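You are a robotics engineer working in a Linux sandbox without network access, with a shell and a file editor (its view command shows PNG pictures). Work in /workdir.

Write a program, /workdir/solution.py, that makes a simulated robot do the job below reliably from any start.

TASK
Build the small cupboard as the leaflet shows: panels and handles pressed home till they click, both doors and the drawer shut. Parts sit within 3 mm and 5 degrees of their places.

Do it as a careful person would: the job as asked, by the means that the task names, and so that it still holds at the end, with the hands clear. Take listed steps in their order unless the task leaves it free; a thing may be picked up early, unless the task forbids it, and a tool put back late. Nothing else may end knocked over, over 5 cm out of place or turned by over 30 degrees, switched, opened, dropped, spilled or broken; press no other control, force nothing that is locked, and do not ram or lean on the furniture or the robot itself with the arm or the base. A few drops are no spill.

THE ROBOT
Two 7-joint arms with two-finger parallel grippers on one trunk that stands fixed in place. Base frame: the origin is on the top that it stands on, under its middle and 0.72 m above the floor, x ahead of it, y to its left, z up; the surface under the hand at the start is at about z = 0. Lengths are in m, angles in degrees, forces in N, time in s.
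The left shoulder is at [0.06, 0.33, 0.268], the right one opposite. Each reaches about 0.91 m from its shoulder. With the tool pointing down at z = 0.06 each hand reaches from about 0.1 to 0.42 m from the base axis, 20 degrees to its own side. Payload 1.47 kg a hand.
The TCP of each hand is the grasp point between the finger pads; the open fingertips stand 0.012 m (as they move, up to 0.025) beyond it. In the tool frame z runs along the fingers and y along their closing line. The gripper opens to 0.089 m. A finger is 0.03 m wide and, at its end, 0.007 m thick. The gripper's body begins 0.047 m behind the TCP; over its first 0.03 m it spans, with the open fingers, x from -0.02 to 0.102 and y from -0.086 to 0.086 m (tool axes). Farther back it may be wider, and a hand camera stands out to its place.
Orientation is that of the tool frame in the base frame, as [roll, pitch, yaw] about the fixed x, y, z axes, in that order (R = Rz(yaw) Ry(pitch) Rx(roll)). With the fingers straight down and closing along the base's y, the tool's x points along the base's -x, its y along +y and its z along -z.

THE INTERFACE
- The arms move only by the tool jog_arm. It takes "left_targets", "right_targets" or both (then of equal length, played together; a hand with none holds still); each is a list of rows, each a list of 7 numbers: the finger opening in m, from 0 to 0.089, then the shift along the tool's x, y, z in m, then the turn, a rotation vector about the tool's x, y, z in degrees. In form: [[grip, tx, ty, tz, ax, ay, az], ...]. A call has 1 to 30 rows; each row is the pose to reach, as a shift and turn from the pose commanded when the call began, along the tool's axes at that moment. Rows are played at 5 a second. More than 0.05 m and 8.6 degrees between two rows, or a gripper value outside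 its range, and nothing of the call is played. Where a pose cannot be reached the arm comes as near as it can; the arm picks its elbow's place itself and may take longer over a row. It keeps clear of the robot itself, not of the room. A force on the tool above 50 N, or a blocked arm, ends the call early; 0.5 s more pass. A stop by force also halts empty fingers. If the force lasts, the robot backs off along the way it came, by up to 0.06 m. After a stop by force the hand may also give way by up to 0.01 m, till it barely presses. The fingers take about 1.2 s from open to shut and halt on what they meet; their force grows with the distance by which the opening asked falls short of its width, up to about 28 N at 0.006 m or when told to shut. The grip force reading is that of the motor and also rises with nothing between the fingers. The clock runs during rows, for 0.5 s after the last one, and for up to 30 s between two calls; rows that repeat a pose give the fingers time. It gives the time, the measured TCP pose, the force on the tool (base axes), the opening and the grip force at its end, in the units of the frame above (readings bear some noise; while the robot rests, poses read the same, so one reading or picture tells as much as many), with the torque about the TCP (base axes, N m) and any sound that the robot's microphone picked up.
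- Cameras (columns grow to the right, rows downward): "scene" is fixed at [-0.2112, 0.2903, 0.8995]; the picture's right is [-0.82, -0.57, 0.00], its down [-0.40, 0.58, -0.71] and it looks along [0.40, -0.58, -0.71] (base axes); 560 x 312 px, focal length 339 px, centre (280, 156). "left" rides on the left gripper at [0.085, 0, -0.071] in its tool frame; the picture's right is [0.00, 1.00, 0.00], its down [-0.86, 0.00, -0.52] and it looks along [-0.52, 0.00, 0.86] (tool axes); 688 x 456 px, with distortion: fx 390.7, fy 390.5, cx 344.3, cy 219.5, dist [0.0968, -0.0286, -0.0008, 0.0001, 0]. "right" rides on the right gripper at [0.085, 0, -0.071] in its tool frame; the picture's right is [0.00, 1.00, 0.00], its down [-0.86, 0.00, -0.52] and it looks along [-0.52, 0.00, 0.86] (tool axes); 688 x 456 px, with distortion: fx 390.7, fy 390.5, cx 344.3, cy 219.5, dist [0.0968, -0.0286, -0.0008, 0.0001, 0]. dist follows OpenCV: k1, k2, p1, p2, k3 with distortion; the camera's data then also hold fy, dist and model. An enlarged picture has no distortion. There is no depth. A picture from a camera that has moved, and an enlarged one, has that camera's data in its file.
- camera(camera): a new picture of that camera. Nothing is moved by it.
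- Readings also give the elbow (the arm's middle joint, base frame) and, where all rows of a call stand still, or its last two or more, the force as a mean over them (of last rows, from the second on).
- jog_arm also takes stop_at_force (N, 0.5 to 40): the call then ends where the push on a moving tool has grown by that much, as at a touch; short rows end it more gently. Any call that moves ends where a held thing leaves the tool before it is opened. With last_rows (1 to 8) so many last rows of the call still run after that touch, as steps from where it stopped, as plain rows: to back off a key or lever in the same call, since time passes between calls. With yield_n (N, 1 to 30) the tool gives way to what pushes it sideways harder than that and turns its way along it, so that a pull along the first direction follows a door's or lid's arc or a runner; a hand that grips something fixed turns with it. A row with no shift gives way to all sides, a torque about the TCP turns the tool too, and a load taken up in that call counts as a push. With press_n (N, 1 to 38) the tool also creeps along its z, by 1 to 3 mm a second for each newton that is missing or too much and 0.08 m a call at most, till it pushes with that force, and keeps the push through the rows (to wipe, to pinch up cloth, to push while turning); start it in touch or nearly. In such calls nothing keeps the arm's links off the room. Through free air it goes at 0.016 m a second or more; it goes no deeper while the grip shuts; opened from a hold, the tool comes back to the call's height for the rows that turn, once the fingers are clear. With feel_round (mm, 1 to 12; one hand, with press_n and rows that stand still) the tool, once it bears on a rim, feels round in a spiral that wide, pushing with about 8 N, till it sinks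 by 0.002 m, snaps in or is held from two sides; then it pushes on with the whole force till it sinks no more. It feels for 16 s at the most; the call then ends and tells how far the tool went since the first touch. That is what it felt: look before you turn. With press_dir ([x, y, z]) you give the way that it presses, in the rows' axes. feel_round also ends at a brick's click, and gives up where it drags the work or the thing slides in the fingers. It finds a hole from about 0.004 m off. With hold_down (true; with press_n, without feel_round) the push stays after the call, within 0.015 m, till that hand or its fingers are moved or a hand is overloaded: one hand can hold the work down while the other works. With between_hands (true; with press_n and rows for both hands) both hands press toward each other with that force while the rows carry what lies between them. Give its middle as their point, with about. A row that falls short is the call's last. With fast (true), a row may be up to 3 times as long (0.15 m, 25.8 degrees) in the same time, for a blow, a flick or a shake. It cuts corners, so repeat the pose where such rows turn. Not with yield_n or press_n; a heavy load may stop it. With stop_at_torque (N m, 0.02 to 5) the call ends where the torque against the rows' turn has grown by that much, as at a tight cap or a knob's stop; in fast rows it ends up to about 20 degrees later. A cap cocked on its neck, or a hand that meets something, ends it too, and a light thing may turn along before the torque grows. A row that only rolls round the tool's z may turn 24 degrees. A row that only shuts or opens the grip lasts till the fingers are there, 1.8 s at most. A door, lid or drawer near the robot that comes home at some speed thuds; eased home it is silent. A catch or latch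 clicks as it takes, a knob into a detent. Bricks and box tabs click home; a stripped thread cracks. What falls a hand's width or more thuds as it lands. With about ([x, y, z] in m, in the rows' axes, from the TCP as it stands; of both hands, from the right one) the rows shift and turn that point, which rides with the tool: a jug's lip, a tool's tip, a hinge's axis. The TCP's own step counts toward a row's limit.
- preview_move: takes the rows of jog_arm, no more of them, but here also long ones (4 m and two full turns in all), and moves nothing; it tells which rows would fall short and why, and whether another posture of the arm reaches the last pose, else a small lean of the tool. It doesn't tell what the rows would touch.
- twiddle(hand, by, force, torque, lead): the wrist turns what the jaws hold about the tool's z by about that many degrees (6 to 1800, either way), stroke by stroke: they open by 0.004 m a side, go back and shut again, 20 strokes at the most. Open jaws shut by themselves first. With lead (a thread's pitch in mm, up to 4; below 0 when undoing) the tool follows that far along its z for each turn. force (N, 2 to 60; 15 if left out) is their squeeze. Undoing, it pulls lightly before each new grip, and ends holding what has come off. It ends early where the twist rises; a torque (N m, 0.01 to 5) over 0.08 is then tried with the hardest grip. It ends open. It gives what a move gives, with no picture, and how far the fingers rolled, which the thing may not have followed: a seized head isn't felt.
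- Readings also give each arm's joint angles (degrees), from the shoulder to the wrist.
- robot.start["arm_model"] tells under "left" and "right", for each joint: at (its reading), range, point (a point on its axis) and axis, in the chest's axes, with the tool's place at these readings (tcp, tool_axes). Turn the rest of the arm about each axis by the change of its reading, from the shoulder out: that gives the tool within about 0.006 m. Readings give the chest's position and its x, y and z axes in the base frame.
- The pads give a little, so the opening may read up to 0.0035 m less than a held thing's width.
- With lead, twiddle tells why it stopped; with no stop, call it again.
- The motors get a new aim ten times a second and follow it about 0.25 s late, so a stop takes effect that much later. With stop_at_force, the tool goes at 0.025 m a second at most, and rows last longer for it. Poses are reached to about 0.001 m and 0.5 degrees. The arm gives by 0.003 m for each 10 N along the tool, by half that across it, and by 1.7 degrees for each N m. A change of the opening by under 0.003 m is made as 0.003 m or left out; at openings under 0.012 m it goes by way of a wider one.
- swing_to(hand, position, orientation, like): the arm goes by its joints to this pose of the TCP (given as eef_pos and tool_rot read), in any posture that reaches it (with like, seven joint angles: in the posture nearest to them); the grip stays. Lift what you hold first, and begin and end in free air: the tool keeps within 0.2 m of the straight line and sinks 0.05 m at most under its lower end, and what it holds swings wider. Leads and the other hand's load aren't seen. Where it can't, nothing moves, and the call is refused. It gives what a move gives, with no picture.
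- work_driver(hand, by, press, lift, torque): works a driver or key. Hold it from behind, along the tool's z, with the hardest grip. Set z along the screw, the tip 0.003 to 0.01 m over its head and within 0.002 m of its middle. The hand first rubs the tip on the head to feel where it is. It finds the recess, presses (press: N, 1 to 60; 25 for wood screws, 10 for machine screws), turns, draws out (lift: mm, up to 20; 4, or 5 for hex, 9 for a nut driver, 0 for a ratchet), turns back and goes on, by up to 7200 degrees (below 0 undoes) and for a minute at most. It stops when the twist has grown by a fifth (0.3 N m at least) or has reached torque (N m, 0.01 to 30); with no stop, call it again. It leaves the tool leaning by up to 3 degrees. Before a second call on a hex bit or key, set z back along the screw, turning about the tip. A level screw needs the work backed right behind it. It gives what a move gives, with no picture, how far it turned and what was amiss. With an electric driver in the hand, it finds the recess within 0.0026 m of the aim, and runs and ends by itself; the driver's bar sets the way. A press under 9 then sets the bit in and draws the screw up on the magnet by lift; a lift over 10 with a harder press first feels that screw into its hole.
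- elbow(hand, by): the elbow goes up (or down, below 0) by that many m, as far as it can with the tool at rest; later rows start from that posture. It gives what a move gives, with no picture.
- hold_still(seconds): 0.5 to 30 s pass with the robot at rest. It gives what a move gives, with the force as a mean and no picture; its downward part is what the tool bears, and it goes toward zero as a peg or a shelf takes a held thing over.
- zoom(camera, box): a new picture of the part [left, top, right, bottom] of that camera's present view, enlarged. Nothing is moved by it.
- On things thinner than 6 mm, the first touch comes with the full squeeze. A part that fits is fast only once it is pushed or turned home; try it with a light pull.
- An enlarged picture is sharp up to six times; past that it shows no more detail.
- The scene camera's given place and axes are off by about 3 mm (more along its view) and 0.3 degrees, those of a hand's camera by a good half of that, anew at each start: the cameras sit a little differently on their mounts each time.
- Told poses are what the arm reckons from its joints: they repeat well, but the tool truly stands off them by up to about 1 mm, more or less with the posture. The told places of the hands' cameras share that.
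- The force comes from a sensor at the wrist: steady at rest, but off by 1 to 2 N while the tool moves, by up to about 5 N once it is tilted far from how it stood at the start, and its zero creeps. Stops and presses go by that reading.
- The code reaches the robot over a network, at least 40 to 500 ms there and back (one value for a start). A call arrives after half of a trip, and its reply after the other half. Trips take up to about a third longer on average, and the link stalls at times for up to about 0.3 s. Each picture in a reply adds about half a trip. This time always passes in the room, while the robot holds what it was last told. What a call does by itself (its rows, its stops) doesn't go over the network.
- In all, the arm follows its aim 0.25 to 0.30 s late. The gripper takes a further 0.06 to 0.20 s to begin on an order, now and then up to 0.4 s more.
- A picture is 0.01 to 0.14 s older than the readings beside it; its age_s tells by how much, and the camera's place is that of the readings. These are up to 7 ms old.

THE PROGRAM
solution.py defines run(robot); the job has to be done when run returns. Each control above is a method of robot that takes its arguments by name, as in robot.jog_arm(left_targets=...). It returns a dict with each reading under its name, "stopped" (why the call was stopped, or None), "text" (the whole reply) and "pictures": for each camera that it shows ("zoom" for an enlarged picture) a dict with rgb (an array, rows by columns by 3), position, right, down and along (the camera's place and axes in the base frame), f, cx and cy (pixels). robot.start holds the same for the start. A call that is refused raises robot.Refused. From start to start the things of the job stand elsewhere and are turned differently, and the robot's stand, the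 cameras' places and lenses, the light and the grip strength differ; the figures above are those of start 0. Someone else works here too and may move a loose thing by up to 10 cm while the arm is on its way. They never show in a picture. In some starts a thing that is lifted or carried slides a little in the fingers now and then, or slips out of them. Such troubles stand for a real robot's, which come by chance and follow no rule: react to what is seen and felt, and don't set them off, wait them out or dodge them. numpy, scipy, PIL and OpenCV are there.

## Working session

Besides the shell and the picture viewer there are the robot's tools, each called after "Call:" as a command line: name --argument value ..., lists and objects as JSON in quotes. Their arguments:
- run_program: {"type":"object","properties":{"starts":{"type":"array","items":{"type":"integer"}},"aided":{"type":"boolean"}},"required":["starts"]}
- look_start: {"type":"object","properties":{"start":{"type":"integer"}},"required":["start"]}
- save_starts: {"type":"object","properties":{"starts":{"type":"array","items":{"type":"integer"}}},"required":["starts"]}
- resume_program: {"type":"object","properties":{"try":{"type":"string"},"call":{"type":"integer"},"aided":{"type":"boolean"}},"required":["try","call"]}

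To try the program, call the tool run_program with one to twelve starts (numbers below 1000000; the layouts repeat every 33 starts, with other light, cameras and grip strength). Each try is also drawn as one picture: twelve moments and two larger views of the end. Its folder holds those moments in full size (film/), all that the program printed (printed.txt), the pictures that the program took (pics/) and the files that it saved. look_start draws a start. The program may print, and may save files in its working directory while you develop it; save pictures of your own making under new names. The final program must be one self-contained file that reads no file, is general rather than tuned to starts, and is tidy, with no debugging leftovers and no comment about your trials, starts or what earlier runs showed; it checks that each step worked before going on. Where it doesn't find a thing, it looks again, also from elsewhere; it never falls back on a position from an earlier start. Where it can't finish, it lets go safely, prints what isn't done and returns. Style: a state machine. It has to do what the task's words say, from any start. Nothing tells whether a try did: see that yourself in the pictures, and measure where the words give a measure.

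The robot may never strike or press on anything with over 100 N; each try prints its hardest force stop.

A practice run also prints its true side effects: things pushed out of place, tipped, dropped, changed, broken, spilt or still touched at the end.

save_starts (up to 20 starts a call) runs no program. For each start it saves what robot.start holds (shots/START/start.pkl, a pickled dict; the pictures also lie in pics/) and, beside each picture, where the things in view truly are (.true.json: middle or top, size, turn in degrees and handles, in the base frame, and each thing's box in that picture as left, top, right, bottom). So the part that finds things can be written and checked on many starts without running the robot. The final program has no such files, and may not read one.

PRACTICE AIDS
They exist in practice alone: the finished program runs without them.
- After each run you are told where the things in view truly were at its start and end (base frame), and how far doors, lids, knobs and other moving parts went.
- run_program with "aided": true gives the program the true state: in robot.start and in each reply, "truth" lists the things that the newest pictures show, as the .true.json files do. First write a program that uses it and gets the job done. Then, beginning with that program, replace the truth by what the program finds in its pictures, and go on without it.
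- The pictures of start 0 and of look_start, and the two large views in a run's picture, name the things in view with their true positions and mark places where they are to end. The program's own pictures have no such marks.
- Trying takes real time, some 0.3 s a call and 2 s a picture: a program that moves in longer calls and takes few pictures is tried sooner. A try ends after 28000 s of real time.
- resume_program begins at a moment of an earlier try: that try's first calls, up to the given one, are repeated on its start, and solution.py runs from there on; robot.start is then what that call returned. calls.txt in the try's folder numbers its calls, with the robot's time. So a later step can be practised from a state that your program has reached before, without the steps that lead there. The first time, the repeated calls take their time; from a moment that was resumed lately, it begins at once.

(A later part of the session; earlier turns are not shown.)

```bash
cd /workdir && cat src/09_build.py
```

```text
# ---------------------------------------------------------------- handling the parts

ENTERED = 4.5 * MM
AROUND = ((0, 0), (0, 1.3), (0, -1.3), (1.8, 0), (-1.8, 0), (0, 2.6), (0, -2.6), (3.6, 0), (-3.6, 0))
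HARDEST = 46


class Hands(Planner):
    """Takes, puts down and presses."""

    def take(self, move):
        """Looks at the thing from above its grasp, grips it and lifts it clear."""
        thing, arm, grasp = move.thing, move.arm, move.grasp
        self.spread(arm, grasp.opening)
        for _ in range(2):
            expected = thing.pose
            self.approach(arm, thing, grasp, move.taking)
            if not self.observe(thing, arm) and thing.seen_by is None:
                thing.lost, self.insert.lost = True, thing.pocket is not None
                raise Trouble(f"the {thing.kind.name} is not where it was")
            if gap(expected, thing.pose)[0] < 6 * MM:
                break
        tool, thing.seen_by = thing.pose @ grasp.tool, None
        above = thing.corners[:, 2].max() + 8 * MM - lowest(moved(arm.hand(), tool))
        near = tool @ shift(z=-np.clip(above / max(-tool[2, 2], 0.5), 0.015, 0.05))
        if clearance(moved(arm.hand(), [near, tool]), self.obstacles(arm, [thing])) < -1.5 * MM:
            raise Trouble(f"the {thing.kind.name} has to be taken in another way")
        arm.settle(near)
        if arm.feel(frame((arm.aim - near)[:3, 3]) @ tool, 4, 4 * MM) and gap(arm.pose, tool)[0] > 2.5 * MM:
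            arm.slide(near)
            raise Trouble(f"something is in the way of the fingers at the {thing.kind.name}")
        arm.grip(0)
        if abs(arm.width - grasp.width) > 3 * MM:
            arm.grip(grasp.opening)
            arm.slide(near)
            raise Trouble(f"the fingers missed the {thing.kind.name}")
        off = inverse(arm.pose) @ tool
        seat = shift(off[0, 3], 0, off[2, 3]) @ turn("y", np.degrees(rotation_vector(off)[1])) @ inverse(grasp.tool)
        arm.load = Load(thing, grasp, seat, thing.pose)
        if thing is self.cupboard:
            arm.slide(LOW[0] @ arm.aim, 2 * MM)
        else:
            way, thing.pocket = UP if thing.pocket is None else thing.pose[:3, 2], None
            arm.slide(frame(way * 0.035) @ arm.aim, 8 * MM)

    def approach(self, arm, thing, grasp, joints):
        """Goes to where the camera sees the thing well: backed off from the grasp, and beside a thin thing."""
        tool, hand = thing.pose @ grasp.tool, arm.hand()
        size = np.ptp(apply(inverse(tool), thing.corners)[:, :2], axis=0)
        obstacles = self.obstacles(arm, planning=True)
        aside = np.sign(self.insert.pose[:3, 1] @ tool[:3, 1]) * 0.06 * (size[1] < 0.025 < size[0] / 2)
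        for back, side in product((0.085 + 0.7 * size.min(), 0.085, 0.05), (-aside, aside, 0)):
            pose = tool @ shift(0, side, -back)
            chain = self.follow(arm, [tool, tool @ shift(z=-back / 2), pose], hand, obstacles, joints)
            if chain and clearance(moved(hand, pose), obstacles) > (5 * MM if side else 0):
                return self.travel(arm, pose, chain[-1])
        raise Trouble(f"the {arm.side} arm cannot get at the {thing.kind.name}")

    def look_across(self, arm):
        """Has the other camera measure how far the load has slid between the fingers."""
        load, other = arm.load, self.other(arm)
        shape, pose = load.thing.kind.shape, arm.pose @ load.seat
        middle, obstacles, hand = apply(pose, shape.middle), self.obstacles(other), hand_solids(WIDE)
        screens, offers = np.vstack([arm.links(arm.joints), self.blockers(load.thing)]), []
        for azimuth, tilt, distance in product(range(0, 360, 15), (70, 55), (0.27, 0.36, 0.48)):
            vantage = looking(middle, distance, azimuth, tilt)
            eye = (vantage @ CAMERA)[:3, 3]
            facing = abs(unit(eye - middle) @ arm.pose[:3, 1])
            if (facing > 0.4 and distances(np.linspace(middle, eye, 12)[2:], screens).min() > 0.035
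                    and clearance(moved(hand, vantage), obstacles) > 0.03
                    and (chain := self.follow(other, [vantage], hand, obstacles))):
                offers.append((strain(chain[0]) + distance - 4 * facing, vantage, chain[0]))
        self.spread(other, WIDE)
        for _, vantage, joints in sorted(offers, key=by_merit)[:6]:
            with suppress(Trouble):
                self.travel(other, vantage, joints, alone=False)
                break
        else:
            return
        view = self.view(other, Thing(load.thing.kind, pose).surroundings(0.04))
        self.park(other)
        others = np.vstack([self.blockers(load.thing), moved(finger_solids(arm.width)[:4], arm.pose)])
        merit, found = locate(shape, pose, [view], others, (0.7, 0.05, 1.3, 0, 1.3, 0), arm.pose @ mm(z=15))
        seat = inverse(arm.pose) @ found
        seat = shift(y=(load.seat - seat)[1, 3]) @ seat
        if merit > SEEN and np.abs(apply(seat, shape.corners) - apply(load.seat, shape.corners)).max() > 2.5 * MM:
            load.seat = seat

    def lower(self, arm, goal, shifts):
        """Lets the load sink to the goal, shifted this way and that till it gets there. Gives what the
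        force read before the touch, or None."""
        for x, y in shifts:
            arm.settle(arm.holding(mm(z=14) @ goal @ mm(x, y)))
            rest, arm.heard = arm.force, ""
            for force in (3.5, 6, 8):
                touched = arm.feel(shift(z=-arm.height(goal) - 5 * MM) @ arm.aim, force)
                if not touched or not 2.5 * MM < arm.height(goal) < 6.5 * MM:
                    break
            if touched and (arm.height(goal) < ENTERED or "snap" in arm.heard):
                return rest
            if not touched:
                break
        arm.slide(mm(z=14 - arm.height(goal) / MM) @ arm.aim)
        return None

    def sound(self, arm, goal):
        """Touches down with the tabs beside their slots, to learn how low the load hangs."""
        above, tabs = mm(z=14) @ goal, -arm.load.thing.kind.shape.bounds[0, 2]
        if arm.feel(arm.holding(above), 3, 4 * MM) or arm.feel(arm.holding(goal), 2.5):
            arm.load.seat = inverse(arm.pose) @ shift(z=tabs - arm.height(goal)) @ arm.pose @ arm.load.seat
        arm.slide(arm.holding(above))

    def let_go(self, arm):
        """Opens the fingers and backs off."""
        load, arm.load = arm.load, None
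        load.thing.seen_by = None
        arm.grip(load.grasp.opening)
        arm.slide(arm.aim @ mm(z=-50), 10 * MM)

    def put_down(self, arm, goal, joints=None):
        """Sets the load down on the table, in a pocket or on the cupboard."""
        thing = arm.load.thing
        pocket = self.pocket_at(thing.kind, goal)
        if thing is self.cupboard:
            arm.slide(arm.holding(LOW[0] @ goal), 8 * MM)
        else:
            self.travel(arm, arm.holding(mm(z=60) @ goal), joints)
        if pocket is not None:
            goal = self.insert.pose @ pocket
            for shifts in (AROUND[:3], AROUND):
                if not arm.feel(arm.holding(mm(z=14) @ goal), 4, 4 * MM) and self.lower(arm, goal, shifts) is not None:
                    break
                arm.slide(arm.holding(mm(z=140) @ goal), 0.015)
                self.look_across(arm)
            else:
                raise Trouble(f"the {thing.kind.name} does not go into its pocket")
        elif thing is self.cupboard or not arm.feel(arm.holding(mm(z=14) @ goal), 4, 4 * MM):
            arm.feel(arm.holding(mm(z=-4) @ goal), 2.5)
        thing.pose, thing.pocket = shift(*(arm.pose @ arm.load.seat - goal)[:2, 3]) @ goal, pocket
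        self.let_go(arm)

    def lay_aside(self, arm):
        """Lowers the load as it hangs, onto bare table if the arm gets there, and lets it go."""
        thing, hand, obstacles = arm.load.thing, arm.hand(), self.obstacles(arm, planning=True)
        hanging = frame(rotation=(arm.pose @ arm.load.seat)[:3, :3])
        rest = shift(z=MM - lowest(moved(hand, arm.holding(hanging)))) @ hanging
        for spot, yaw in product(self.clearings(thing), range(0, 360, 45)):
            tools = [arm.holding(mm(z=z) @ thing.kind.laid(rest, spot, yaw)) for z in (60, 0)]
            if clearance(moved(hand, tools), obstacles) > 0 and (chain := self.follow(arm, tools, hand, obstacles)):
                with suppress(Trouble):
                    self.travel(arm, tools[0], chain[0])
                break
        if arm.load:
            arm.feel(shift(z=-lowest(moved(hand, arm.aim)) - 4 * MM) @ arm.aim, 3, 3 * MM)
            thing.pose, thing.lost = arm.pose @ arm.load.seat, True
            self.let_go(arm)

    def press(self, arm, most, rest):
        """Pushes down ever harder till it clicks, keeps the push straight, and eases it again. `rest` is
        what the force read before the touch."""
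        start = arm.pose
        for force in np.linspace(most / 5, most, 5):
            goal = frame(-arm.give((UP * force - arm.force + rest) * [0.5, 0.5, 1])) @ arm.aim
            if "snap" in arm.heard or gap(arm.pose, start)[0] > 0.015 or not arm.jog(line(arm.aim, goal, MM) + [goal]):
                break
        arm.jog([frame(arm.give(arm.force - rest)) @ arm.aim] * 2)
        return "snap" in arm.heard

    def point_at(self, thing, spot, way, run=0.0, leans=(0,)):
        """Brings the shut fingers of a hand 12 mm before a spot that is to be pushed, and gives that arm."""
        hand, offers = hand_solids(0), []
        tip = apply(shift(z=fingertips(0)), corners_of(np.array([[-16, -7, 0], [16, 7, 0]]) * MM))
        for arm, lean, yaw in product(self.arms, leans, (0, 90, 180, 270)):
            tool = frame(rotation=self.cupboard.pose[:3, :3]) @ turn("x", lean) @ turn("z", yaw) @ DOWN
            ends = apply(tool, tip)
            tool[:3, 3] = spot - ends.mean(0) - way * np.max((ends - ends.mean(0)) @ way)
            poses = [frame(way * ahead) @ tool for ahead in (-12 * MM, -4 * MM, run - 2 * MM)]
            obstacles = self.obstacles(arm, [thing], planning=True)
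            room = min(clearance(moved(hand, poses), obstacles), clearance(moved(hand, poses[:2]), thing.solids))
            if room > MM and (chain := self.follow(arm, poses, hand, obstacles)):
                effort = strain(chain[0]) + np.abs(chain[0] - arm.joints).max() / 200
                offers.append((effort + (arm is not self.cupboard.seen_by), arm, poses[0], chain[0]))
        if not offers:
            return None
        _, arm, start, joints = min(offers, key=by_merit)
        self.spread(arm, 0)
        self.travel(arm, start, joints)
        arm.settle(start)
        return arm


# ---------------------------------------------------------------- the state machine

PATIENCE = 8


class Builder(Hands):
    """Each state is a method that does its part of the work and gives the next state."""

    def __init__(self, robot):
        super().__init__(robot)
        self.steps, self.done = steps_of_leaflet(), []
        self.surveyed, self.checked = False, True
        self.move = self.twin = self.placed = None
        self.troubles, self.misses = Counter(), 0

    def run(self):
        state = self.choose
        while state:
            try:
                state = state()
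            except Trouble as trouble:
                print(f"Trouble: {trouble}.")
                self.troubles[len(self.done)] += trouble.weight
                state = self.recover if self.troubles[len(self.done)] < PATIENCE else None
        self.finish()

    @property
    def step(self):
        return self.steps[0]

    def seat(self, offset=np.eye(4)):
        """Where the part is to go, moved by `offset` in the cupboard's axes."""
        return self.cupboard.pose @ offset @ self.step.seat @ self.twin

    def choose(self):
        if not self.surveyed:
            return self.look_around
        if any(thing.lost for thing in self.things):
            return self.search
        if self.placed:
            return self.press_home if self.step.push else self.shut
        if not self.checked:
            return self.check
        if not self.steps:
            return None
        seat = (self.cupboard.pose @ self.step.seat)[:3, 3]
        thing = min([thing for thing in self.things if thing.kind is self.step.kind],
                    key=lambda thing: (thing.pocket is not None, np.linalg.norm(thing.middle - seat)))
        self.move = self.plan(thing, self.step)
        return self.measure

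    def look_around(self):
        if missing := self.survey(self.troubles[0] % 4):
            raise Trouble("not found: " + ", ".join(missing))
        self.surveyed = True
        return self.choose

    def search(self):
        self.cupboard.seen_by = self.insert.seen_by = None
        self.checked = not self.done
        for thing in self.things:
            if thing.lost:
                self.find(thing)
        return self.choose

    def measure(self):
        """Has the hand that is to carry the part measure where it comes from and where it goes."""
        move = self.move
        for arm in (self.other(move.arm), move.arm):
            if not arm.lens.calibrated:
                self.calibrate(arm)
        racked = move.thing.pocket is not None or self.pocket_at(move.thing.kind, move.goal) is not None
        for base, needed in ((self.insert, racked), (self.cupboard, move.final)):
            if needed and base.seen_by is not move.arm:
                vantages = self.vantages(base, [move.arm]) or self.vantages(base)
                if vantages and base.seen_by is not vantages[0][0]:
                    self.inspect(base, vantages)
                    return self.choose
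        return self.fetch

    def fetch(self):
        move = self.move
        turned = inverse(self.cupboard.pose @ self.step.seat) @ move.goal
        self.twin, self.misses = min(move.thing.kind.twins, key=lambda twin: gap(twin, turned)[1]), 0
        self.take(move)
        return self.bring if move.final else self.lay_over

    def lay_over(self):
        self.put_down(self.move.arm, self.move.goal, self.move.putting)
        return self.choose

    def bring(self):
        arm, step = self.move.arm, self.step
        self.travel(arm, arm.holding(self.seat(step.way[0])), self.move.putting)
        if self.misses:
            self.sound(arm, self.seat(shift(*step.way[0][:2, 3])))
        for offset in step.way[1:]:
            if arm.feel(arm.holding(self.seat(offset)), 5, 5 * MM):
                return self.realign
        return {CLIP: self.fit_clip, DRAWER: self.slide_drawer}.get(step.kind, self.insert_part)

    def realign(self):
        """After a miss: backs the part out. A panel is measured anew in the fingers, others are put back."""
        arm = self.move.arm
        self.misses += 1
        back = self.seat(self.step.way[0])[:3, 3] - (arm.pose @ arm.load.seat)[:3, 3]
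        for share in ([1, 1, 0], [0, 0, 1]) if self.step.kind is DRAWER else ([0, 0, 1], [1, 1, 0]):
            arm.slide(frame(back * share) @ arm.aim, 0.015)
        self.cupboard.seen_by = None
        if self.misses > 3 or self.step.kind not in RACKED:
            raise Trouble(f"the {self.step.kind.name} does not go into its seat")
        arm.slide(mm(z=max(0, 130 - self.step.way[0][2, 3] / MM)) @ arm.aim)
        self.look_across(arm)
        self.inspect(self.cupboard, self.vantages(self.cupboard, [arm]) or self.vantages(self.cupboard))
        return self.bring

    def insert_part(self):
        arm, step = self.move.arm, self.step
        rest = self.lower(arm, self.seat(), AROUND if self.misses else AROUND[:1 if step.kind in RACKED else 5])
        if rest is None:
            return self.realign
        clicked = step.push and self.press(arm, step.push, rest)
        return self.release if clicked or arm.height(self.seat()) < 3.5 * MM else self.realign

    def fit_clip(self):
        """The clip goes in tipped, till its low end meets the notch's end, and is then brought level."""
        arm, step = self.move.arm, self.step
        side = np.sign(step.seat[0, 3])
        pivot = step.seat @ mm(18 * side, 0, 13)

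        def tipped(x, y, z, angle=8):
            return arm.holding(self.seat(mm(x * side, y, z) @ pivot @ turn("y", angle * side) @ inverse(pivot)))

        for y in (0, 1.3, -1.3, 2.6, -2.6):
            arm.settle(tipped(-2, y, 20))
            rest, arm.heard = arm.force, ""
            if not arm.feel(tipped(-2, y, 2.5), 3):
                break
        else:
            return self.realign
        for x in (0, 2, -2):
            rows = ((-1, 8), (0.3, 8), (1.5, 8), (1.5, 6), (1.5, 4), (1, 2), (0.5, 0), (0, 0), (0, 0))
            arm.jog([tipped(x + ahead, y, 2.5, angle) for ahead, angle in rows], stop_at_force=8)
            arm.feel(tipped(x, y, -2, 0), 4)
            if arm.height(self.seat()) < 3.5 * MM:
                self.press(arm, step.push, rest)
                return self.release
            arm.trace([tipped(x, y, 7, 0), tipped(-2, y, 7), tipped(-2, y, 2.5)], 3 * MM)
        return self.realign

    def slide_drawer(self):
        """The drawer's back passes between shelf and top, and then between the sides. Where it catches,
        the torque tells on which side."""
        arm, cupboard, aside = self.move.arm, self.cupboard.pose, np.zeros(3)
        depth = DRAWER.shape.bounds[1, 1]

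        def back():
            return apply(inverse(cupboard) @ arm.pose @ arm.load.seat, (0, depth, 0.026))

        def with_back_at(y):
            return arm.holding(self.seat(frame(aside) @ shift(0, y - depth - self.step.seat[1, 3], 1.5 * MM)))

        y = -0.062
        for _ in range(10):
            arm.settle(with_back_at(y - 3 * MM))
            force, torque = arm.force, arm.torque
            if not arm.nudge(with_back_at(max(y + 8 * MM, -0.036))):
                break
            lever = arm.pose[:3, 3] - apply(cupboard, back())
            away = np.cross(Y, (arm.torque - torque + np.cross(lever, arm.force - force)) @ cupboard[:3, :3])
            y = back()[1]
            arm.slide(with_back_at(y - 3 * MM))
            aside += 1.3 * MM * np.sign(away) * (Z if y < -0.051 else X)
        else:
            return self.realign
        arm.nudge(with_back_at((self.step.short @ self.step.seat)[1, 3] + depth), 5 * MM, 2)
        return self.release if back()[1] > -0.02 else self.realign

    def release(self):
        arm, step = self.move.arm, self.step
        self.placed = arm.load.thing
        self.placed.pose = arm.pose @ arm.load.seat if step.kind is DRAWER else self.cupboard.pose @ step.seat
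        if "snap" in arm.heard and step.push or step.kind in DOORS:
            self.count_in()
        self.let_go(arm)
        return self.choose

    def press_home(self):
        """Presses with shut fingers on a part that has not clicked in the hand."""
        for spot in self.step.spots:
            if arm := self.point_at(self.placed, apply(self.placed.pose, np.array(spot) * MM), -UP):
                rest, arm.heard = arm.force, ""
                if arm.feel(mm(z=-20) @ arm.aim, 4):
                    self.press(arm, HARDEST, rest)
                if "snap" in arm.heard:
                    self.count_in()
                arm.slide(mm(z=15) @ arm.aim)
                if not self.placed:
                    return self.choose
        self.placed.lost, self.placed = True, None
        raise Trouble(f"the {self.step.kind.name} does not click")

    def shut(self):
        """Pushes a door or the drawer to."""
        step, part, way = self.step, self.placed, self.cupboard.pose[:3, 1]
        step.pokes += 1
        for spot in np.array(step.spots) * MM:
            run = apply(self.cupboard.pose @ step.seat - part.pose, spot) @ way
            solid = distances(spot[None], part.kind.shape.solids).min() < 2 * MM
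            if arm := solid and self.point_at(part, apply(part.pose, spot), way, run, (0, 12, 25, 45, 65)):
                arm.nudge(frame(way * (12 * MM + run - 4 * MM)) @ arm.aim, 6 * MM, 2)
                arm.nudge(frame(way * (4 + 2 * step.pokes + 4 * (step.kind is DRAWER)) * MM) @ arm.aim)
                arm.slide(frame(-way * 0.015) @ arm.aim, 2 * MM)
                break
        self.count_in()
        return self.choose

    def count_in(self):
        """Books the placed part as one of the cupboard's."""
        print(f"The {self.step.kind.name} is in.")
        self.things.remove(self.placed)
        self.done.append(self.steps.pop(0))
        self.cupboard.kind, self.placed, self.checked = assembly(self.done), None, False

    def check(self):
        """Looks where the cupboard stands, and after work on its front whether doors and drawer are shut."""
        cupboard, arm, last = self.cupboard, self.move.arm, self.done[-1].kind
        front = last in (*DOORS, CLIP, DRAWER) and (self.vantages(cupboard, [arm], sides=FRONT)
                                                    or self.vantages(cupboard, sides=FRONT))
        view = self.inspect(cupboard, front or self.vantages(cupboard, [arm]) or self.vantages(cupboard))
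        for step in [step for step in self.done if front and not step.push]:
            group = [step] + [other for other in self.done if other.kind is CLIP and gap(other.seat, step.seat)[0] < 0.09
                              and step.kind in DOORS]
            kind = Kind(step.kind.name, joined([(each.kind, inverse(step.seat) @ each.seat) for each in group], 3))
            rest, seat = assembly([other for other in self.done if other not in group]), cupboard.pose @ step.seat
            others = np.vstack([self.blockers(cupboard), moved(rest.shape.solids, cupboard.pose)])
            freedom = (0.03, 1, 0.03, 0, 0, 0) if step.kind is DRAWER else (0.03, 0.03, 0.03, 0, 0, 1.5)
            merit, pose = locate(kind.shape, seat, [view], others, freedom, seat @ mm(37 * np.sign(step.seat[0, 3])))
            ajar = step.spots[0][1] * MM - apply(inverse(seat) @ pose, np.array(step.spots[0]) * MM)[1]
            gone = merit < 0.4 and len(group) == 1
            if gone or merit > 0.55 and ajar > (2 + 0.7 * step.pokes) * MM:
                self.things.append(Thing(step.kind if gone else kind, pose, lost=gone))
                self.placed, cupboard.kind = None if gone else self.things[-1], rest
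                self.done.remove(step)
                self.steps.insert(0, step)
                raise Trouble(f"the {step.kind.name} " + ("is not in its seat" if gone else "stands ajar"))
        self.checked = True
        return self.choose

    def recover(self):
        """Puts back what a hand holds, or lays it aside if that has failed."""
        for arm in self.arms:
            if arm.load and arm.load.origin is None:
                self.lay_aside(arm)
            elif arm.load:
                origin, arm.load.origin = arm.load.origin, None
                self.put_down(arm, origin)
        return self.choose

    def finish(self):
        for action, arm in product((self.lay_aside, self.park), self.arms):
            with suppress(Trouble):
                if arm.load or action == self.park:
                    action(arm)
        if self.steps:
            print("Not done:", ", ".join(step.kind.name for step in self.steps))
        else:
            print("The cupboard is built." if self.checked else "The cupboard is built, but could not be looked over.")


def run(robot):
    Builder(robot).run()
```

```bash
cd /workdir && cat dev/dv.py dev/dry.py dev/t13.py dev/state.py dev/lg.py dev/f.py dev/sub.py dev/dryall.sh dev/mk.sh dev/layouts.py; ls dev runs
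```

```text
import sys,pickle,glob,json,time; sys.path.insert(0,'/workdir/dev')
for f in sorted(glob.glob('/workdir/src/[0-9]*.py')): exec(open(f).read())
from mont import mont
np.set_printoptions(precision=2,suppress=True,linewidth=170)
class FakeRobot:
    class Refused(Exception): pass
    def __init__(s,start): s.start=pickle.load(open(f'/workdir/shots/{start}/start.pkl','rb'))
NONE=np.zeros((0,17))
def draw(view,shape,pose,others=NONE,im=None,colour=(0,0,255)):
    im=view.rgb[:,:,::-1].copy() if im is None else im
    i,pl,o=outline(shape,pose,view.pose[:3,3],others)
    for p in view.project(apply(pose,pl)):
        if np.all(np.abs(p)<5000): cv2.circle(im,tuple(int(x) for x in p*16),20,colour,-1,cv2.LINE_AA,4)
    return im
def sheet(ims,cols,scale=1.0,out='/workdir/dev/m.png',labels=None):
    h=max(i.shape[0] for i in ims);w=max(i.shape[1] for i in ims)
    ims=[cv2.resize(cv2.copyMakeBorder(i,0,h-i.shape[0],0,w-i.shape[1],0),None,fx=scale,fy=scale,interpolation=cv2.INTER_AREA) for i in ims]
    for i,l in zip(ims,labels or []): cv2.putText(i,str(l),(3,14),0,0.45,(0,0,255),1)
    ims+=[ims[0]*0]*(-len(ims)%cols)
    cv2.imwrite(out,np.vstack([np.hstack(ims[k:k+cols]) for k in range(0,len(ims),cols)]))
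def tpose(t,z=0): return flat(t['centre'][0],t['centre'][1],t['yaw'],z)
def show(T): return '%.2f %.2f %.2f yaw %.2f tilt %.2f'%(*(T[:3,3]*1000),yaw_of(T),tilt_of(T))
def shapefit(build,par,pose,views,iters=(2,1,0.7,0.5),others=NONE,prior=0.03):
    keys=list(par);x=np.r_[np.zeros(3),[par[k] for k in keys]];x0=x.copy()
    P=lambda x: flat(pose[0,3]+x[0]*MM,pose[1,3]+x[1]*MM,x[2])@shift(-pose[0,3],-pose[1,3])@pose
    for reach in iters:
        sh=build(**dict(zip(keys,x[3:])));T=P(x)
        D=[]
        for k in range(len(keys)):
            for eps in (1e-3,-1e-3):
                y=x[3:].copy();y[k]+=eps;s2=build(**dict(zip(keys,y)))
                if len(s2.point)==len(sh.point): break
            D.append(((s2.point-sh.point)/eps,(s2.radius-sh.radius)/eps))
        E=[]
        for v in views:
            idx,pl,out=outline(sh,T,v.pose[:3,3],others)
            e=find_edges(v,sh,T,reach*MM,others)
            j=np.array([np.argmin(np.linalg.norm(pl-p,axis=1)) for p in e[0]],int)
            E.append((e,np.array([d[0][idx[j]]+d[1][idx[j]][:,None]*out[j] for d in D])))
        xb=x.copy()
        def mis(x): return np.concatenate([np.sum((v.project(apply(P(x),e[0]+np.tensordot(x[3:]-xb[3:],d,1)))-e[1])*e[2],1) for v,(e,d) in zip(views,E)])/MM
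        x=least_squares(lambda x:np.r_[mis(x),prior*(x-x0)],x,loss='cauchy',f_scale=0.3*reach).x
    m=mis(x);print({k:round(float(a),2) for k,a in zip(keys,x[3:])},'| pose',show(P(x)),'| mad %.2f in %.2f'%(np.median(np.abs(m)),np.mean(np.abs(m)<0.5)))
    return build(**dict(zip(keys,x[3:]))),P(x)
# kinematic dry run of the whole Builder; perception stubbed by truth
exec(open('/workdir/dev/t13.py').read().split("if __name__")[0])
import traceback
class Sim(FakeRobot):
    def __init__(s,start):
        super().__init__(start); s.t=0; s.n=0; s.notes=[]; s.grasp=None; s.vias=0
    def bind(s,b): s.b=b; s.q={a.side:a.joints.copy() for a in b.arms}; s.cmd={a.side:a.pose.copy() for a in b.arms}; s.w={a.side:a.width for a in b.arms}; s.arm={a.side:a for a in b.arms}
    def reply(s,side,pose):
        s.n+=1
        return {f'{side}_eef_pos':pose[:3,3],f'{side}_tool_rot':Rotation.from_matrix(pose[:3,:3]).as_euler('xyz',degrees=True),f'{side}_joint angles':s.q[side],f'{side}_width':s.w[side],f'{side}_ft_force':np.zeros(3),f'{side}_torque':np.zeros(3)}
    def ik(s,a,q,T):
        for _ in range(25):
            F=a.frames(q); e=np.r_[(T-F[7])[:3,3],.3*rotation_vector(T@inverse(F[7]))]
            if np.abs(e).max()<2e-4: break
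            ax=np.array([f[:3,2-k%2] for k,f in enumerate(F[:7])])*a.signs[:,None]
            J=np.c_[np.cross(ax,F[7][:3,3]-np.array([f[:3,3] for f in F[:7]])),.3*ax].T
            d=J.T@np.linalg.solve(J@J.T+1e-4*np.eye(6),e)
            J=J*~(((q<=a.limits[0]-5)&(d<0))|((q>=a.limits[1]+5)&(d>0))); d=J.T@np.linalg.solve(J@J.T+1e-4*np.eye(6),e)
            q=np.clip(q+np.clip(np.degrees(d),-10,10),a.limits[0]-5,a.limits[1]+5)
        return q,np.abs(e).max()
    def note(s,x):
        x+=' in '+'>'.join(f.name for f in traceback.extract_stack() if f.filename=='<string>' and f.name not in('note','_call','jog','jog_arm','run','<module>','one'))+' '+s.b.step.kind.name if s.b.steps else ''
        if x not in s.notes: s.notes.append(x)
    def jog_arm(s,left_targets=None,right_targets=None,**k):
        side='left' if left_targets else 'right'; rows=left_targets or right_targets; a=s.arm[side]; base=s.cmd[side]; prev=base; Q=[]
        for r in rows:
            T=base@twist(np.r_[r[1:4],np.radians(r[4:7])]); d,an=gap(prev,T); assert d<=.05 and an<=8.6,(d,an); prev=T
            s.q[side],e=s.ik(a,s.q[side],T); Q.append(s.q[side]); s.t+=max(.2,d/.025 if 'stop_at_force' in k else 0)
            if e>.002: s.note('SHORT')
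        if not a.fits(np.array(Q),a.hand(),s.b.obstacles(a,[s.b.move.thing] if s.b.move else []),0): s.note('LINKS')
        s.cmd[side]=T; s.t+=.9; s.w[side]=max(rows[-1][0],s.grasp.width if s.grasp and s.b.move.arm is a else 0)
        return s.reply(side,T)
    def swing_to(s,hand,position,orientation,like):
        s.t+=1.2+np.abs(s.q[hand]-like).max()/70; s.q[hand]=np.array(like); s.cmd[hand]=frame(position,Rotation.from_euler('xyz',orientation,degrees=True).as_matrix()); return s.reply(hand,s.cmd[hand])
locate=lambda shape,guess,*a:(1,guess)
class Dry(Builder):
    def view(s,*a,**k): s.robot.t+=1; s.views+=1
    def observe(s,thing,arm): s.view(); s.note(thing,thing.pose,arm); return True
    def calibrate(s,arm):
        v,t=max([(s.vantages(t,[arm]),t) for t in s.standing() if t is s.cupboard or t.kind in BOARDS],key=lambda o:(min(len(o[0]),3),o[1] is s.cupboard))
        if len(v)<3: s.robot.note('CAL%d'%len(v))
        s.circle(v,None,4); arm.lens.calibrated=True
    def check(s):
        if s.done[-1].kind in(*DOORS,CLIP,DRAWER) and not s.vantages(s.cupboard,sides=FRONT): s.robot.note('NOFRONT')
        if s.done[-1].kind in(RIGHT_DOOR,DRAWER):
            for st in s.done[3:5]:
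                g=[st]+[o for o in s.done if o.kind is CLIP and gap(o.seat,st.seat)[0]<.09]
                t=Thing(Kind('d',joined([(m.kind,inverse(st.seat)@m.seat) for m in g])),s.cupboard.pose@st.seat); s.spread=lambda *a,**k:1/0; full=s.cupboard.kind; s.cupboard.kind=assembly([o for o in s.done if o not in g])
                try:
                    for sp in st.spots[:len(g)]: s.point_at(t,apply(t.pose,np.array(sp)*MM),t.pose[:3,1],0,(0,12,25,45,65))
                    s.robot.note('NODOORPOKE')
                except ZeroDivisionError: pass
                del s.spread; s.cupboard.kind=full
        if s.done[-1].kind is DRAWER:
            v=s.vantages(s.cupboard,[s.move.arm],sides=FRONT) or s.vantages(s.cupboard,sides=FRONT)
            if v: c=inverse(s.cupboard.pose)@v[0][1]@CAMERA; s.out+='F%d(%.0f,%.0f)'%(len(v),180-tilt_of(c),np.degrees(np.arctan2(c[0,3],-c[1,3])))
        return super().check()
    def point_at(s,*a):
        r=super().point_at(*a)
        if r is None and a[0].kind is DRAWER: s.robot.note('NOPOKE')
        return r
    def recover(s): s.robot.notes.append('  at '+' > '.join(f.name for f in traceback.extract_tb(s.tb))); return super().recover()
    def look_around(s):
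        s.overview(); W=s.W; s.things,s.insert,s.cupboard,s.fixed,s.floor,s.bare=W.things,W.insert,W.cupboard,W.fixed,W.floor,W.bare
        for t in s.things:
            if t.kind in BOARDS: s.look(*s.vantages(t)[0])
        s.surveyed=True; return s.choose
    def choose(s):
        while s.surveyed and s.steps and not s.count(s.step.kind): s.done.append(s.steps.pop(0)); s.cupboard.kind=assembly(s.done); s.out+='? '
        return super().choose()
    def take(s,m):
        s.robot.grasp=m.grasp; super().take(m); s.out+=m.arm.side[0].upper()+('%.0f'%(m.grasp.cost*10) if m.grasp.cost else '')+('cup(%.0f,%.0f)'%(gap(m.goal,m.thing.pose)[0]*1000,gap(m.goal,m.thing.pose)[1]) if m.thing is s.cupboard else '')+(' ' if m.final else '>')
    def let_go(s,arm): s.robot.grasp=None; super().let_go(arm)
    def lower(s,arm,goal,shifts=None): arm.settle(arm.holding(mm(z=14)@goal)); arm.feel(arm.holding(goal)); return np.zeros(3)
    def press(s,arm,*a): s.robot.t+=5; arm.heard='snap'; return True
    def route(s,*a):
        t=time.time(); r=super().route(*a); s.robot.vias+=len(r)-2; s.slow=max(s.slow,time.time()-t); return r
def one(n,verbose=False,jitter=0):
    global print
    W=world_of(n%33)
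    if W is None: print(n,'incomplete'); return
    if n>=33:
        rng=np.random.default_rng(n)
        for t in W.things:
            if t.pocket is None and t.kind not in(INSERT,LEAFLET):
                for k in range(20):
                    old=t.pose; c=frame(t.middle*[1,1,0]); t.pose=shift(*rng.uniform(-.05,.05,2))@c@turn('z',rng.uniform(-30,30))@inverse(c)@old
                    if clearance(t.solids,np.vstack([o.solids for o in W.things if o is not t]))>.015 and min(np.linalg.norm((t.middle-a.shoulder)[:2]) for a in W.arms)>(.19 if t.kind in BOARDS else .115) and t.middle[0]>.1: break
                    t.pose=old
    r=Sim(n%33); b=Dry(r); b.W=W; b.robot=r; r.bind(b); b.out=''; b.views=0; b.slow=0; t0=time.time()
    import builtins; msgs=[]; print=lambda *a,**k:(msgs.append(' '.join(map(str,a))),setattr(b,'tb',sys.exc_info()[2]))
    try: b.run()
    except Exception: msgs.append('Trouble '+traceback.format_exc()[-600:])
    print=builtins.print
    print('%2d %s| left %d calls %d t%.0f views %d vias %d slow %.1f cpu %.0f'%(n,b.out,len(b.steps),r.n,r.t,b.views,r.vias,b.slow,time.time()-t0),*['\n      '+m for m in dict.fromkeys(r.notes+[m for m in msgs if 'Trouble' in m])],flush=True)
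    return b
if __name__=='__main__':
    for n in map(int,sys.argv[1:]): one(n)
# offline feasibility of all steps on all layouts
exec(open('/workdir/dev/dv.py').read())
from layouts import truth
import os
def alltruth(s):
    T={}
    for t in truth(s): T[(t['name'],tuple(t['centre']))]=t
    for d in glob.glob('/workdir/runs/01[45]_*'):
        if int(d.split('start')[1])%33==s:
            for x in pickle.load(open(d+'/survey.pkl','rb')):
                for t in x[3] or []: T.setdefault((t['name'],tuple(t['centre'])),t)
    return list(T.values())
def world_of(s):
    W=Planner(FakeRobot(s)); W.floor=.15; TT=alltruth(s); names={'small cupboard plinth':PLINTH,'small cupboard shelf':SHELF,'small cupboard top':TOP,'small drawer':DRAWER,'door handle':CLIP,'carrying handle':HANDLE,'packing insert':INSERT,'small cupboard leaflet':LEAFLET}
    for t in TT:
        k=names.get(t['name'])
        if k is None: continue
        T=tpose(t)
        if k is DRAWER: T=T@mm(0,-42.4)
        if k is CLIP: T=T@mm(0,7.5)
        if k is HANDLE: T=T@mm(0,20,10.25)@turn('x',97.2)
        if k is LEAFLET: T=T@mm(0,-96)@LEAFLET_REST
        if any(o.kind is k and gap(o.pose,T)[0]<.01 for o in W.things) or sum(o.kind is k for o in W.things)>(k is CLIP): continue
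        W.things.append(Thing(k,T))
    g=lambda k:next((t for t in W.things if t.kind is k),None)
    if g(INSERT) is None:
        a,b=[np.array(next(t for t in TT if t['name']==n)['centre']) for n in('tall back panel','low back panel')]; u=unit((a-b)[:2])
        W.things.append(Thing(INSERT,flat(*(a[:2]-.11*u),np.degrees(np.arctan2(u[1],u[0]))-90)))
    W.insert,W.cupboard=g(INSERT),g(PLINTH)
    if W.insert is None or W.cupboard is None: return None
    if g(LEAFLET) is None:
        xs=max(t.corners[:,0].max() for t in W.things if abs(t.middle[1]-W.cupboard.middle[1])<.3)
        W.things.append(Thing(LEAFLET,flat(min(.57,max(.51,xs+.02)),W.cupboard.middle[1],-90)@LEAFLET_REST))
    W.things+=[Thing(k,W.insert.pose@p,p) for k,p in POCKETS]
    W.fixed=np.vstack([TABLE,solids_of(box((810,1300),2000,(0,2000)))])
    grid=ground((-0.3,-1.1),(1.1,0.9),CELL); ymin=min(t.corners[:,1].min() for t in W.things)-.03
    W.bare=grid,np.uint8((grid[...,0]>.1)&(grid[...,0]<.55)&(grid[...,1]>ymin)&(grid[...,1]<W.insert.middle[1]+.25))
    return W
if __name__=='__main__':
  for s in map(int,sys.argv[1:]) if sys.argv[1:] else range(33):
    W=world_of(s)
    if W is None: print(s,'incomplete'); continue
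    out=f'{s:2d} P {W.cupboard.pose[0,3]:.2f},{W.cupboard.pose[1,3]:.2f},{yaw_of(W.cupboard.pose):.0f}: '; members=[(PLINTH,np.eye(4))]; t0=time.time()
    for st in steps_of_leaflet():
        th=next((t for t in W.things if t.kind is st.kind),None)
        if th is None: out+='? '
        else:
            try:
                for k in range(4):
                    m=W.plan(th,st); out+=m.arm.side[0].upper()+('%.0f'%(m.grasp.cost*10) if m.grasp.cost else '')+(' ' if m.final else '>'); W.cupboard.seen_by=m.arm
                    if m.final: break
                    m.thing.pose=m.goal; out+='(cup %s)'%show(m.goal)[:-10] if m.thing is W.cupboard else ''
            except Trouble as e: out+=f'[{st.kind.name} here={len(W.holds(th,th.pose))} seat={[len(h) for p,h in W.seats(th,st)]}] '
            W.things.remove(th)
        members.append((st.kind,st.seat)); W.cupboard.kind=assembly(members)
    print(out,'%.0fs'%(time.time()-t0),flush=True)
exec(open('/workdir/dev/lg.py').read().split("if __name__")[0])
import io,os,traceback
H=open('/workdir/dev/hooks.py').read()
class Spy: pass
exec(H[H.index('def _ids'):H.index('_choose=')])
def state(run,call):
    r=FakeRobot(0); b=Builder(r); load_state(b,r,glob.glob(f'/workdir/runs/{run}*/state_{call}.pkl')[0]); return b
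exec(open('/workdir/dev/dv.py').read())
KINDS={k.name:k for k in list(globals().values()) if isinstance(k,Kind)}
def d6(T): return '%s %s'%(T[:3,3]*1000,np.degrees(rotation_vector(T)))
def load(run):
    d=sorted(glob.glob(f'/workdir/runs/{run}*'))[0]; L=pickle.load(open(d+'/log.pkl','rb'))
    return L
def V(e):
    P=e['told']; p=dict(rgb=cv2.imdecode(e['png'],1),position=P[:3,3],right=P[:3,0],down=P[:3,1],along=P[:3,2],f=e['f'],cx=e['centre'][0]+.5,cy=e['centre'][1]+.5)
    v=View(p,Lens(e['lens'][0].copy(),e['lens'][1]),moved(finger_solids(e['width']),e['pose']),NONE); v.blind|=cv2.imdecode(e['blind'],0)>0
    return v
def cup(e):
    return next(T for n,T in e['things'] if n in('cupboard','plinth')), [(KINDS[n],T) for n,T in e['members']]
def pic(e,over=True):
    v=V(e); im=v.rgb[:,:,::-1].copy()
    if over:
        for n,T in e['things']:
            sh=joined(cup(e)[1]) if n=='cupboard' else KINDS[n].shape
            if n not in('leaflet','insert'): draw(v,sh,T,im=im,colour=(255,128,0))
        if e['load']: draw(v,joined([(KINDS[n],T) for n,T in e['members']]) if e['load'][0]=='cupboard' else KINDS[e['load'][0]].shape,e['pose']@e['load'][1],im=im)
    return im
if __name__=='__main__' and len(sys.argv)>2:
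    L=load(sys.argv[1]); idx=[int(a) for a in sys.argv[4:]]
    sheet([pic(L[abs(i)],i>=0) for i in idx],int(sys.argv[2]),float(sys.argv[3]),labels=['%d %s'%(i,L[abs(i)]['who'][-1]) for i in idx])
# f.py RUN cols scale idx.. : pictures with the best recorded fit drawn
exec(open('/workdir/dev/lg.py').read().split("if __name__")[0])
L=load(sys.argv[1]); ims=[]; idx=[int(a) for a in sys.argv[4:]]
for i in idx:
    e=L[abs(i)]; v=V(e); im=v.rgb[:,:,::-1].copy()
    if e['fits'] and i>0:
        for name in {f[3] for f in e['fits']}:
            T,q,P,_=max([f for f in e['fits'] if f[3]==name],key=lambda f:f[1])
            draw(v,joined(cup(e)[1]) if name=='cupboard' else KINDS[name].shape,T,im=im,colour=(0,0,255) if name!='cupboard' else (255,128,0))
    ims.append(im)
sheet(ims,int(sys.argv[2]),float(sys.argv[3]),labels=['%d %s'%(i,L[abs(i)]['who'][-1]) for i in idx])
def sub(f,a,b,c=1):
    f='/workdir/'+f; s=open(f).read(); assert s.count(a)>=1,(f,a); assert c!=1 or s.count(a)==1,('several',f,a); open(f,'w').write(s.replace(a,b))
#!/bin/bash
export OMP_NUM_THREADS=1 OPENBLAS_NUM_THREADS=1; cd /workdir
(python -W ignore dev/dry.py $(seq $1 2 $2) > /tmp/a.txt & python -W ignore dev/dry.py $(seq $(($1+1)) 2 $2) > /tmp/b.txt; wait); cat /tmp/a.txt /tmp/b.txt | sed 's/calls.*slow [0-9.]*//' | cut -c1-150 > /tmp/c.txt
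#!/bin/bash
# mk.sh : dev build ; mk.sh final : clean build ; mk.sh RUNPREFIX CALL : dev build that resumes from runs/RUN*/state_CALL.pkl
cd /workdir
if [ "$1" = final ]; then cat src/0*.py > solution.py; else cat src/0*.py dev/hooks.py > solution.py
if [ -n "$2" ]; then echo "RESUME='$(ls /workdir/runs/$1*/state_$2.pkl)'" >> solution.py; tail -1 solution.py; fi; fi
python -m py_compile solution.py && rm -rf __pycache__ && wc -l solution.py
import json, pickle, numpy as np, cv2
def truth(s):
    T={}
    for c in ['scene','right','left']:
        th=json.load(open(f'shots/{s}/pics/000_{c}.true.json'))['things']
        for t in th:
            T[(t['name'],tuple(t['centre']))]=t
    return list(T.values())
if __name__=='__main__':
  ims=[]
  for s in list(range(36)):
    T=truth(s)
    d=pickle.load(open(f'shots/{s}/start.pkl','rb'))
    im=np.full((330,400,3),255,np.uint8)
    P=lambda x,y:(int(200-y*200),int(230-x*200))
    cv2.putText(im,str(s),(5,20),0,0.6,(0,0,0),2)
    cv2.circle(im,P(0,0),4,(0,0,0),-1)
    for y in(.33,-.33): cv2.circle(im,P(0.06,y),10,(0,0,0),1)
    for h in ['left','right']: cv2.drawMarker(im,P(*d[h+'_eef_pos'][:2]),(0,0,255) if h=='left' else (255,0,0))
    cv2.drawMarker(im,P(*d['pictures']['scene']['position'][:2]),(0,150,0),cv2.MARKER_DIAMOND)
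    for t in T:
        a=np.radians(t['yaw']);u=np.array([np.cos(a),np.sin(a)]);v=np.array([-u[1],u[0]]);c=np.array(t['centre'][:2]);sx,sy=t['size'][:2]
        pts=np.array([P(*(c+u*i*sx/2+v*j*sy/2)) for i,j in[(1,1),(1,-1),(-1,-1),(-1,1)]])
        col={'small cupboard plinth':(0,0,255),'small cupboard shelf':(0,160,0),'small cupboard top':(255,0,0),'small drawer':(200,200,0)}.get(t['name'],(0,150,255) if 'handle' in t['name'] else (90,90,90))
        cv2.polylines(im,[pts],True,col,1)
        if t['size'][1]>0.1: cv2.line(im,P(*c),P(*(c-v*sy/2)),col,2)
    ims.append(im)
    print(s,len(T),d['left_eef_pos'],d['right_eef_pos'],d['chest position'],d['pictures']['scene']['position'], sorted(set(t['name'] for t in T if 'door' in t['name'] and 'handle' not in t['name'])))
  for k in range(3):
    cv2.imwrite(f'dev/lay{k}.png',np.vstack([np.hstack(ims[k*12+r*4:k*12+r*4+4]) for r in range(3)]))
dev:
bench.py
dry.py
dryall.sh
dv.py
f.py
hooks.py
kin.py
kin0.py
lay0.png
lay1.png
lay2.png
layouts.py
lg.py
m.png
meas1.py
meas2.py
mk.sh
mont.py
r_plinth.png
r_shelf.png
rect.py
sc0.png
sc1.png
sc2.png
showlog.py
st.py
state.py
stats.py
sub.py
sv.py
t1.py
t10.py
t11.py
t12.py
t13.py
t14.py
t15.py
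t16.py
t17.py
t18.py
t19.py
t2.py
t20.py
t21.py
t22.py
t23.py
t24.py
t25.py
t3.py
t30.py
t4.py
t5.py
t6.py
t7.py
t8.py
t9.py
x1.py
x10.py
x11.py
x2.py
x3.py
x4.py
x5.py
x6.py
x7.py
x8.py
x8b.py
x9.py
xlib.py
xparts.py

runs:
003_start1
004_start4
005_start7
006_start7
007_start7
008_start7
009_start40
010_start40
011_start7
012_start7
013_start7
014_start35
014_start37
015_start33
015_start34
015_start36
015_start38
015_start39
015_start42
015_start44
015_start46
015_start49
015_start51
015_start53
015_start61
016_start40
017_start40
018_start40
019_start40
020_start40
021_start40
022_start22
023_start31
024_start40
025_start40
026_start101
026_start104
026_start112
026_start125
027_start103
027_start106
027_start109
027_start117
028_start102
028_start107
028_start115
028_start118
028_start121
028_start129
028_start137
028_start145
```

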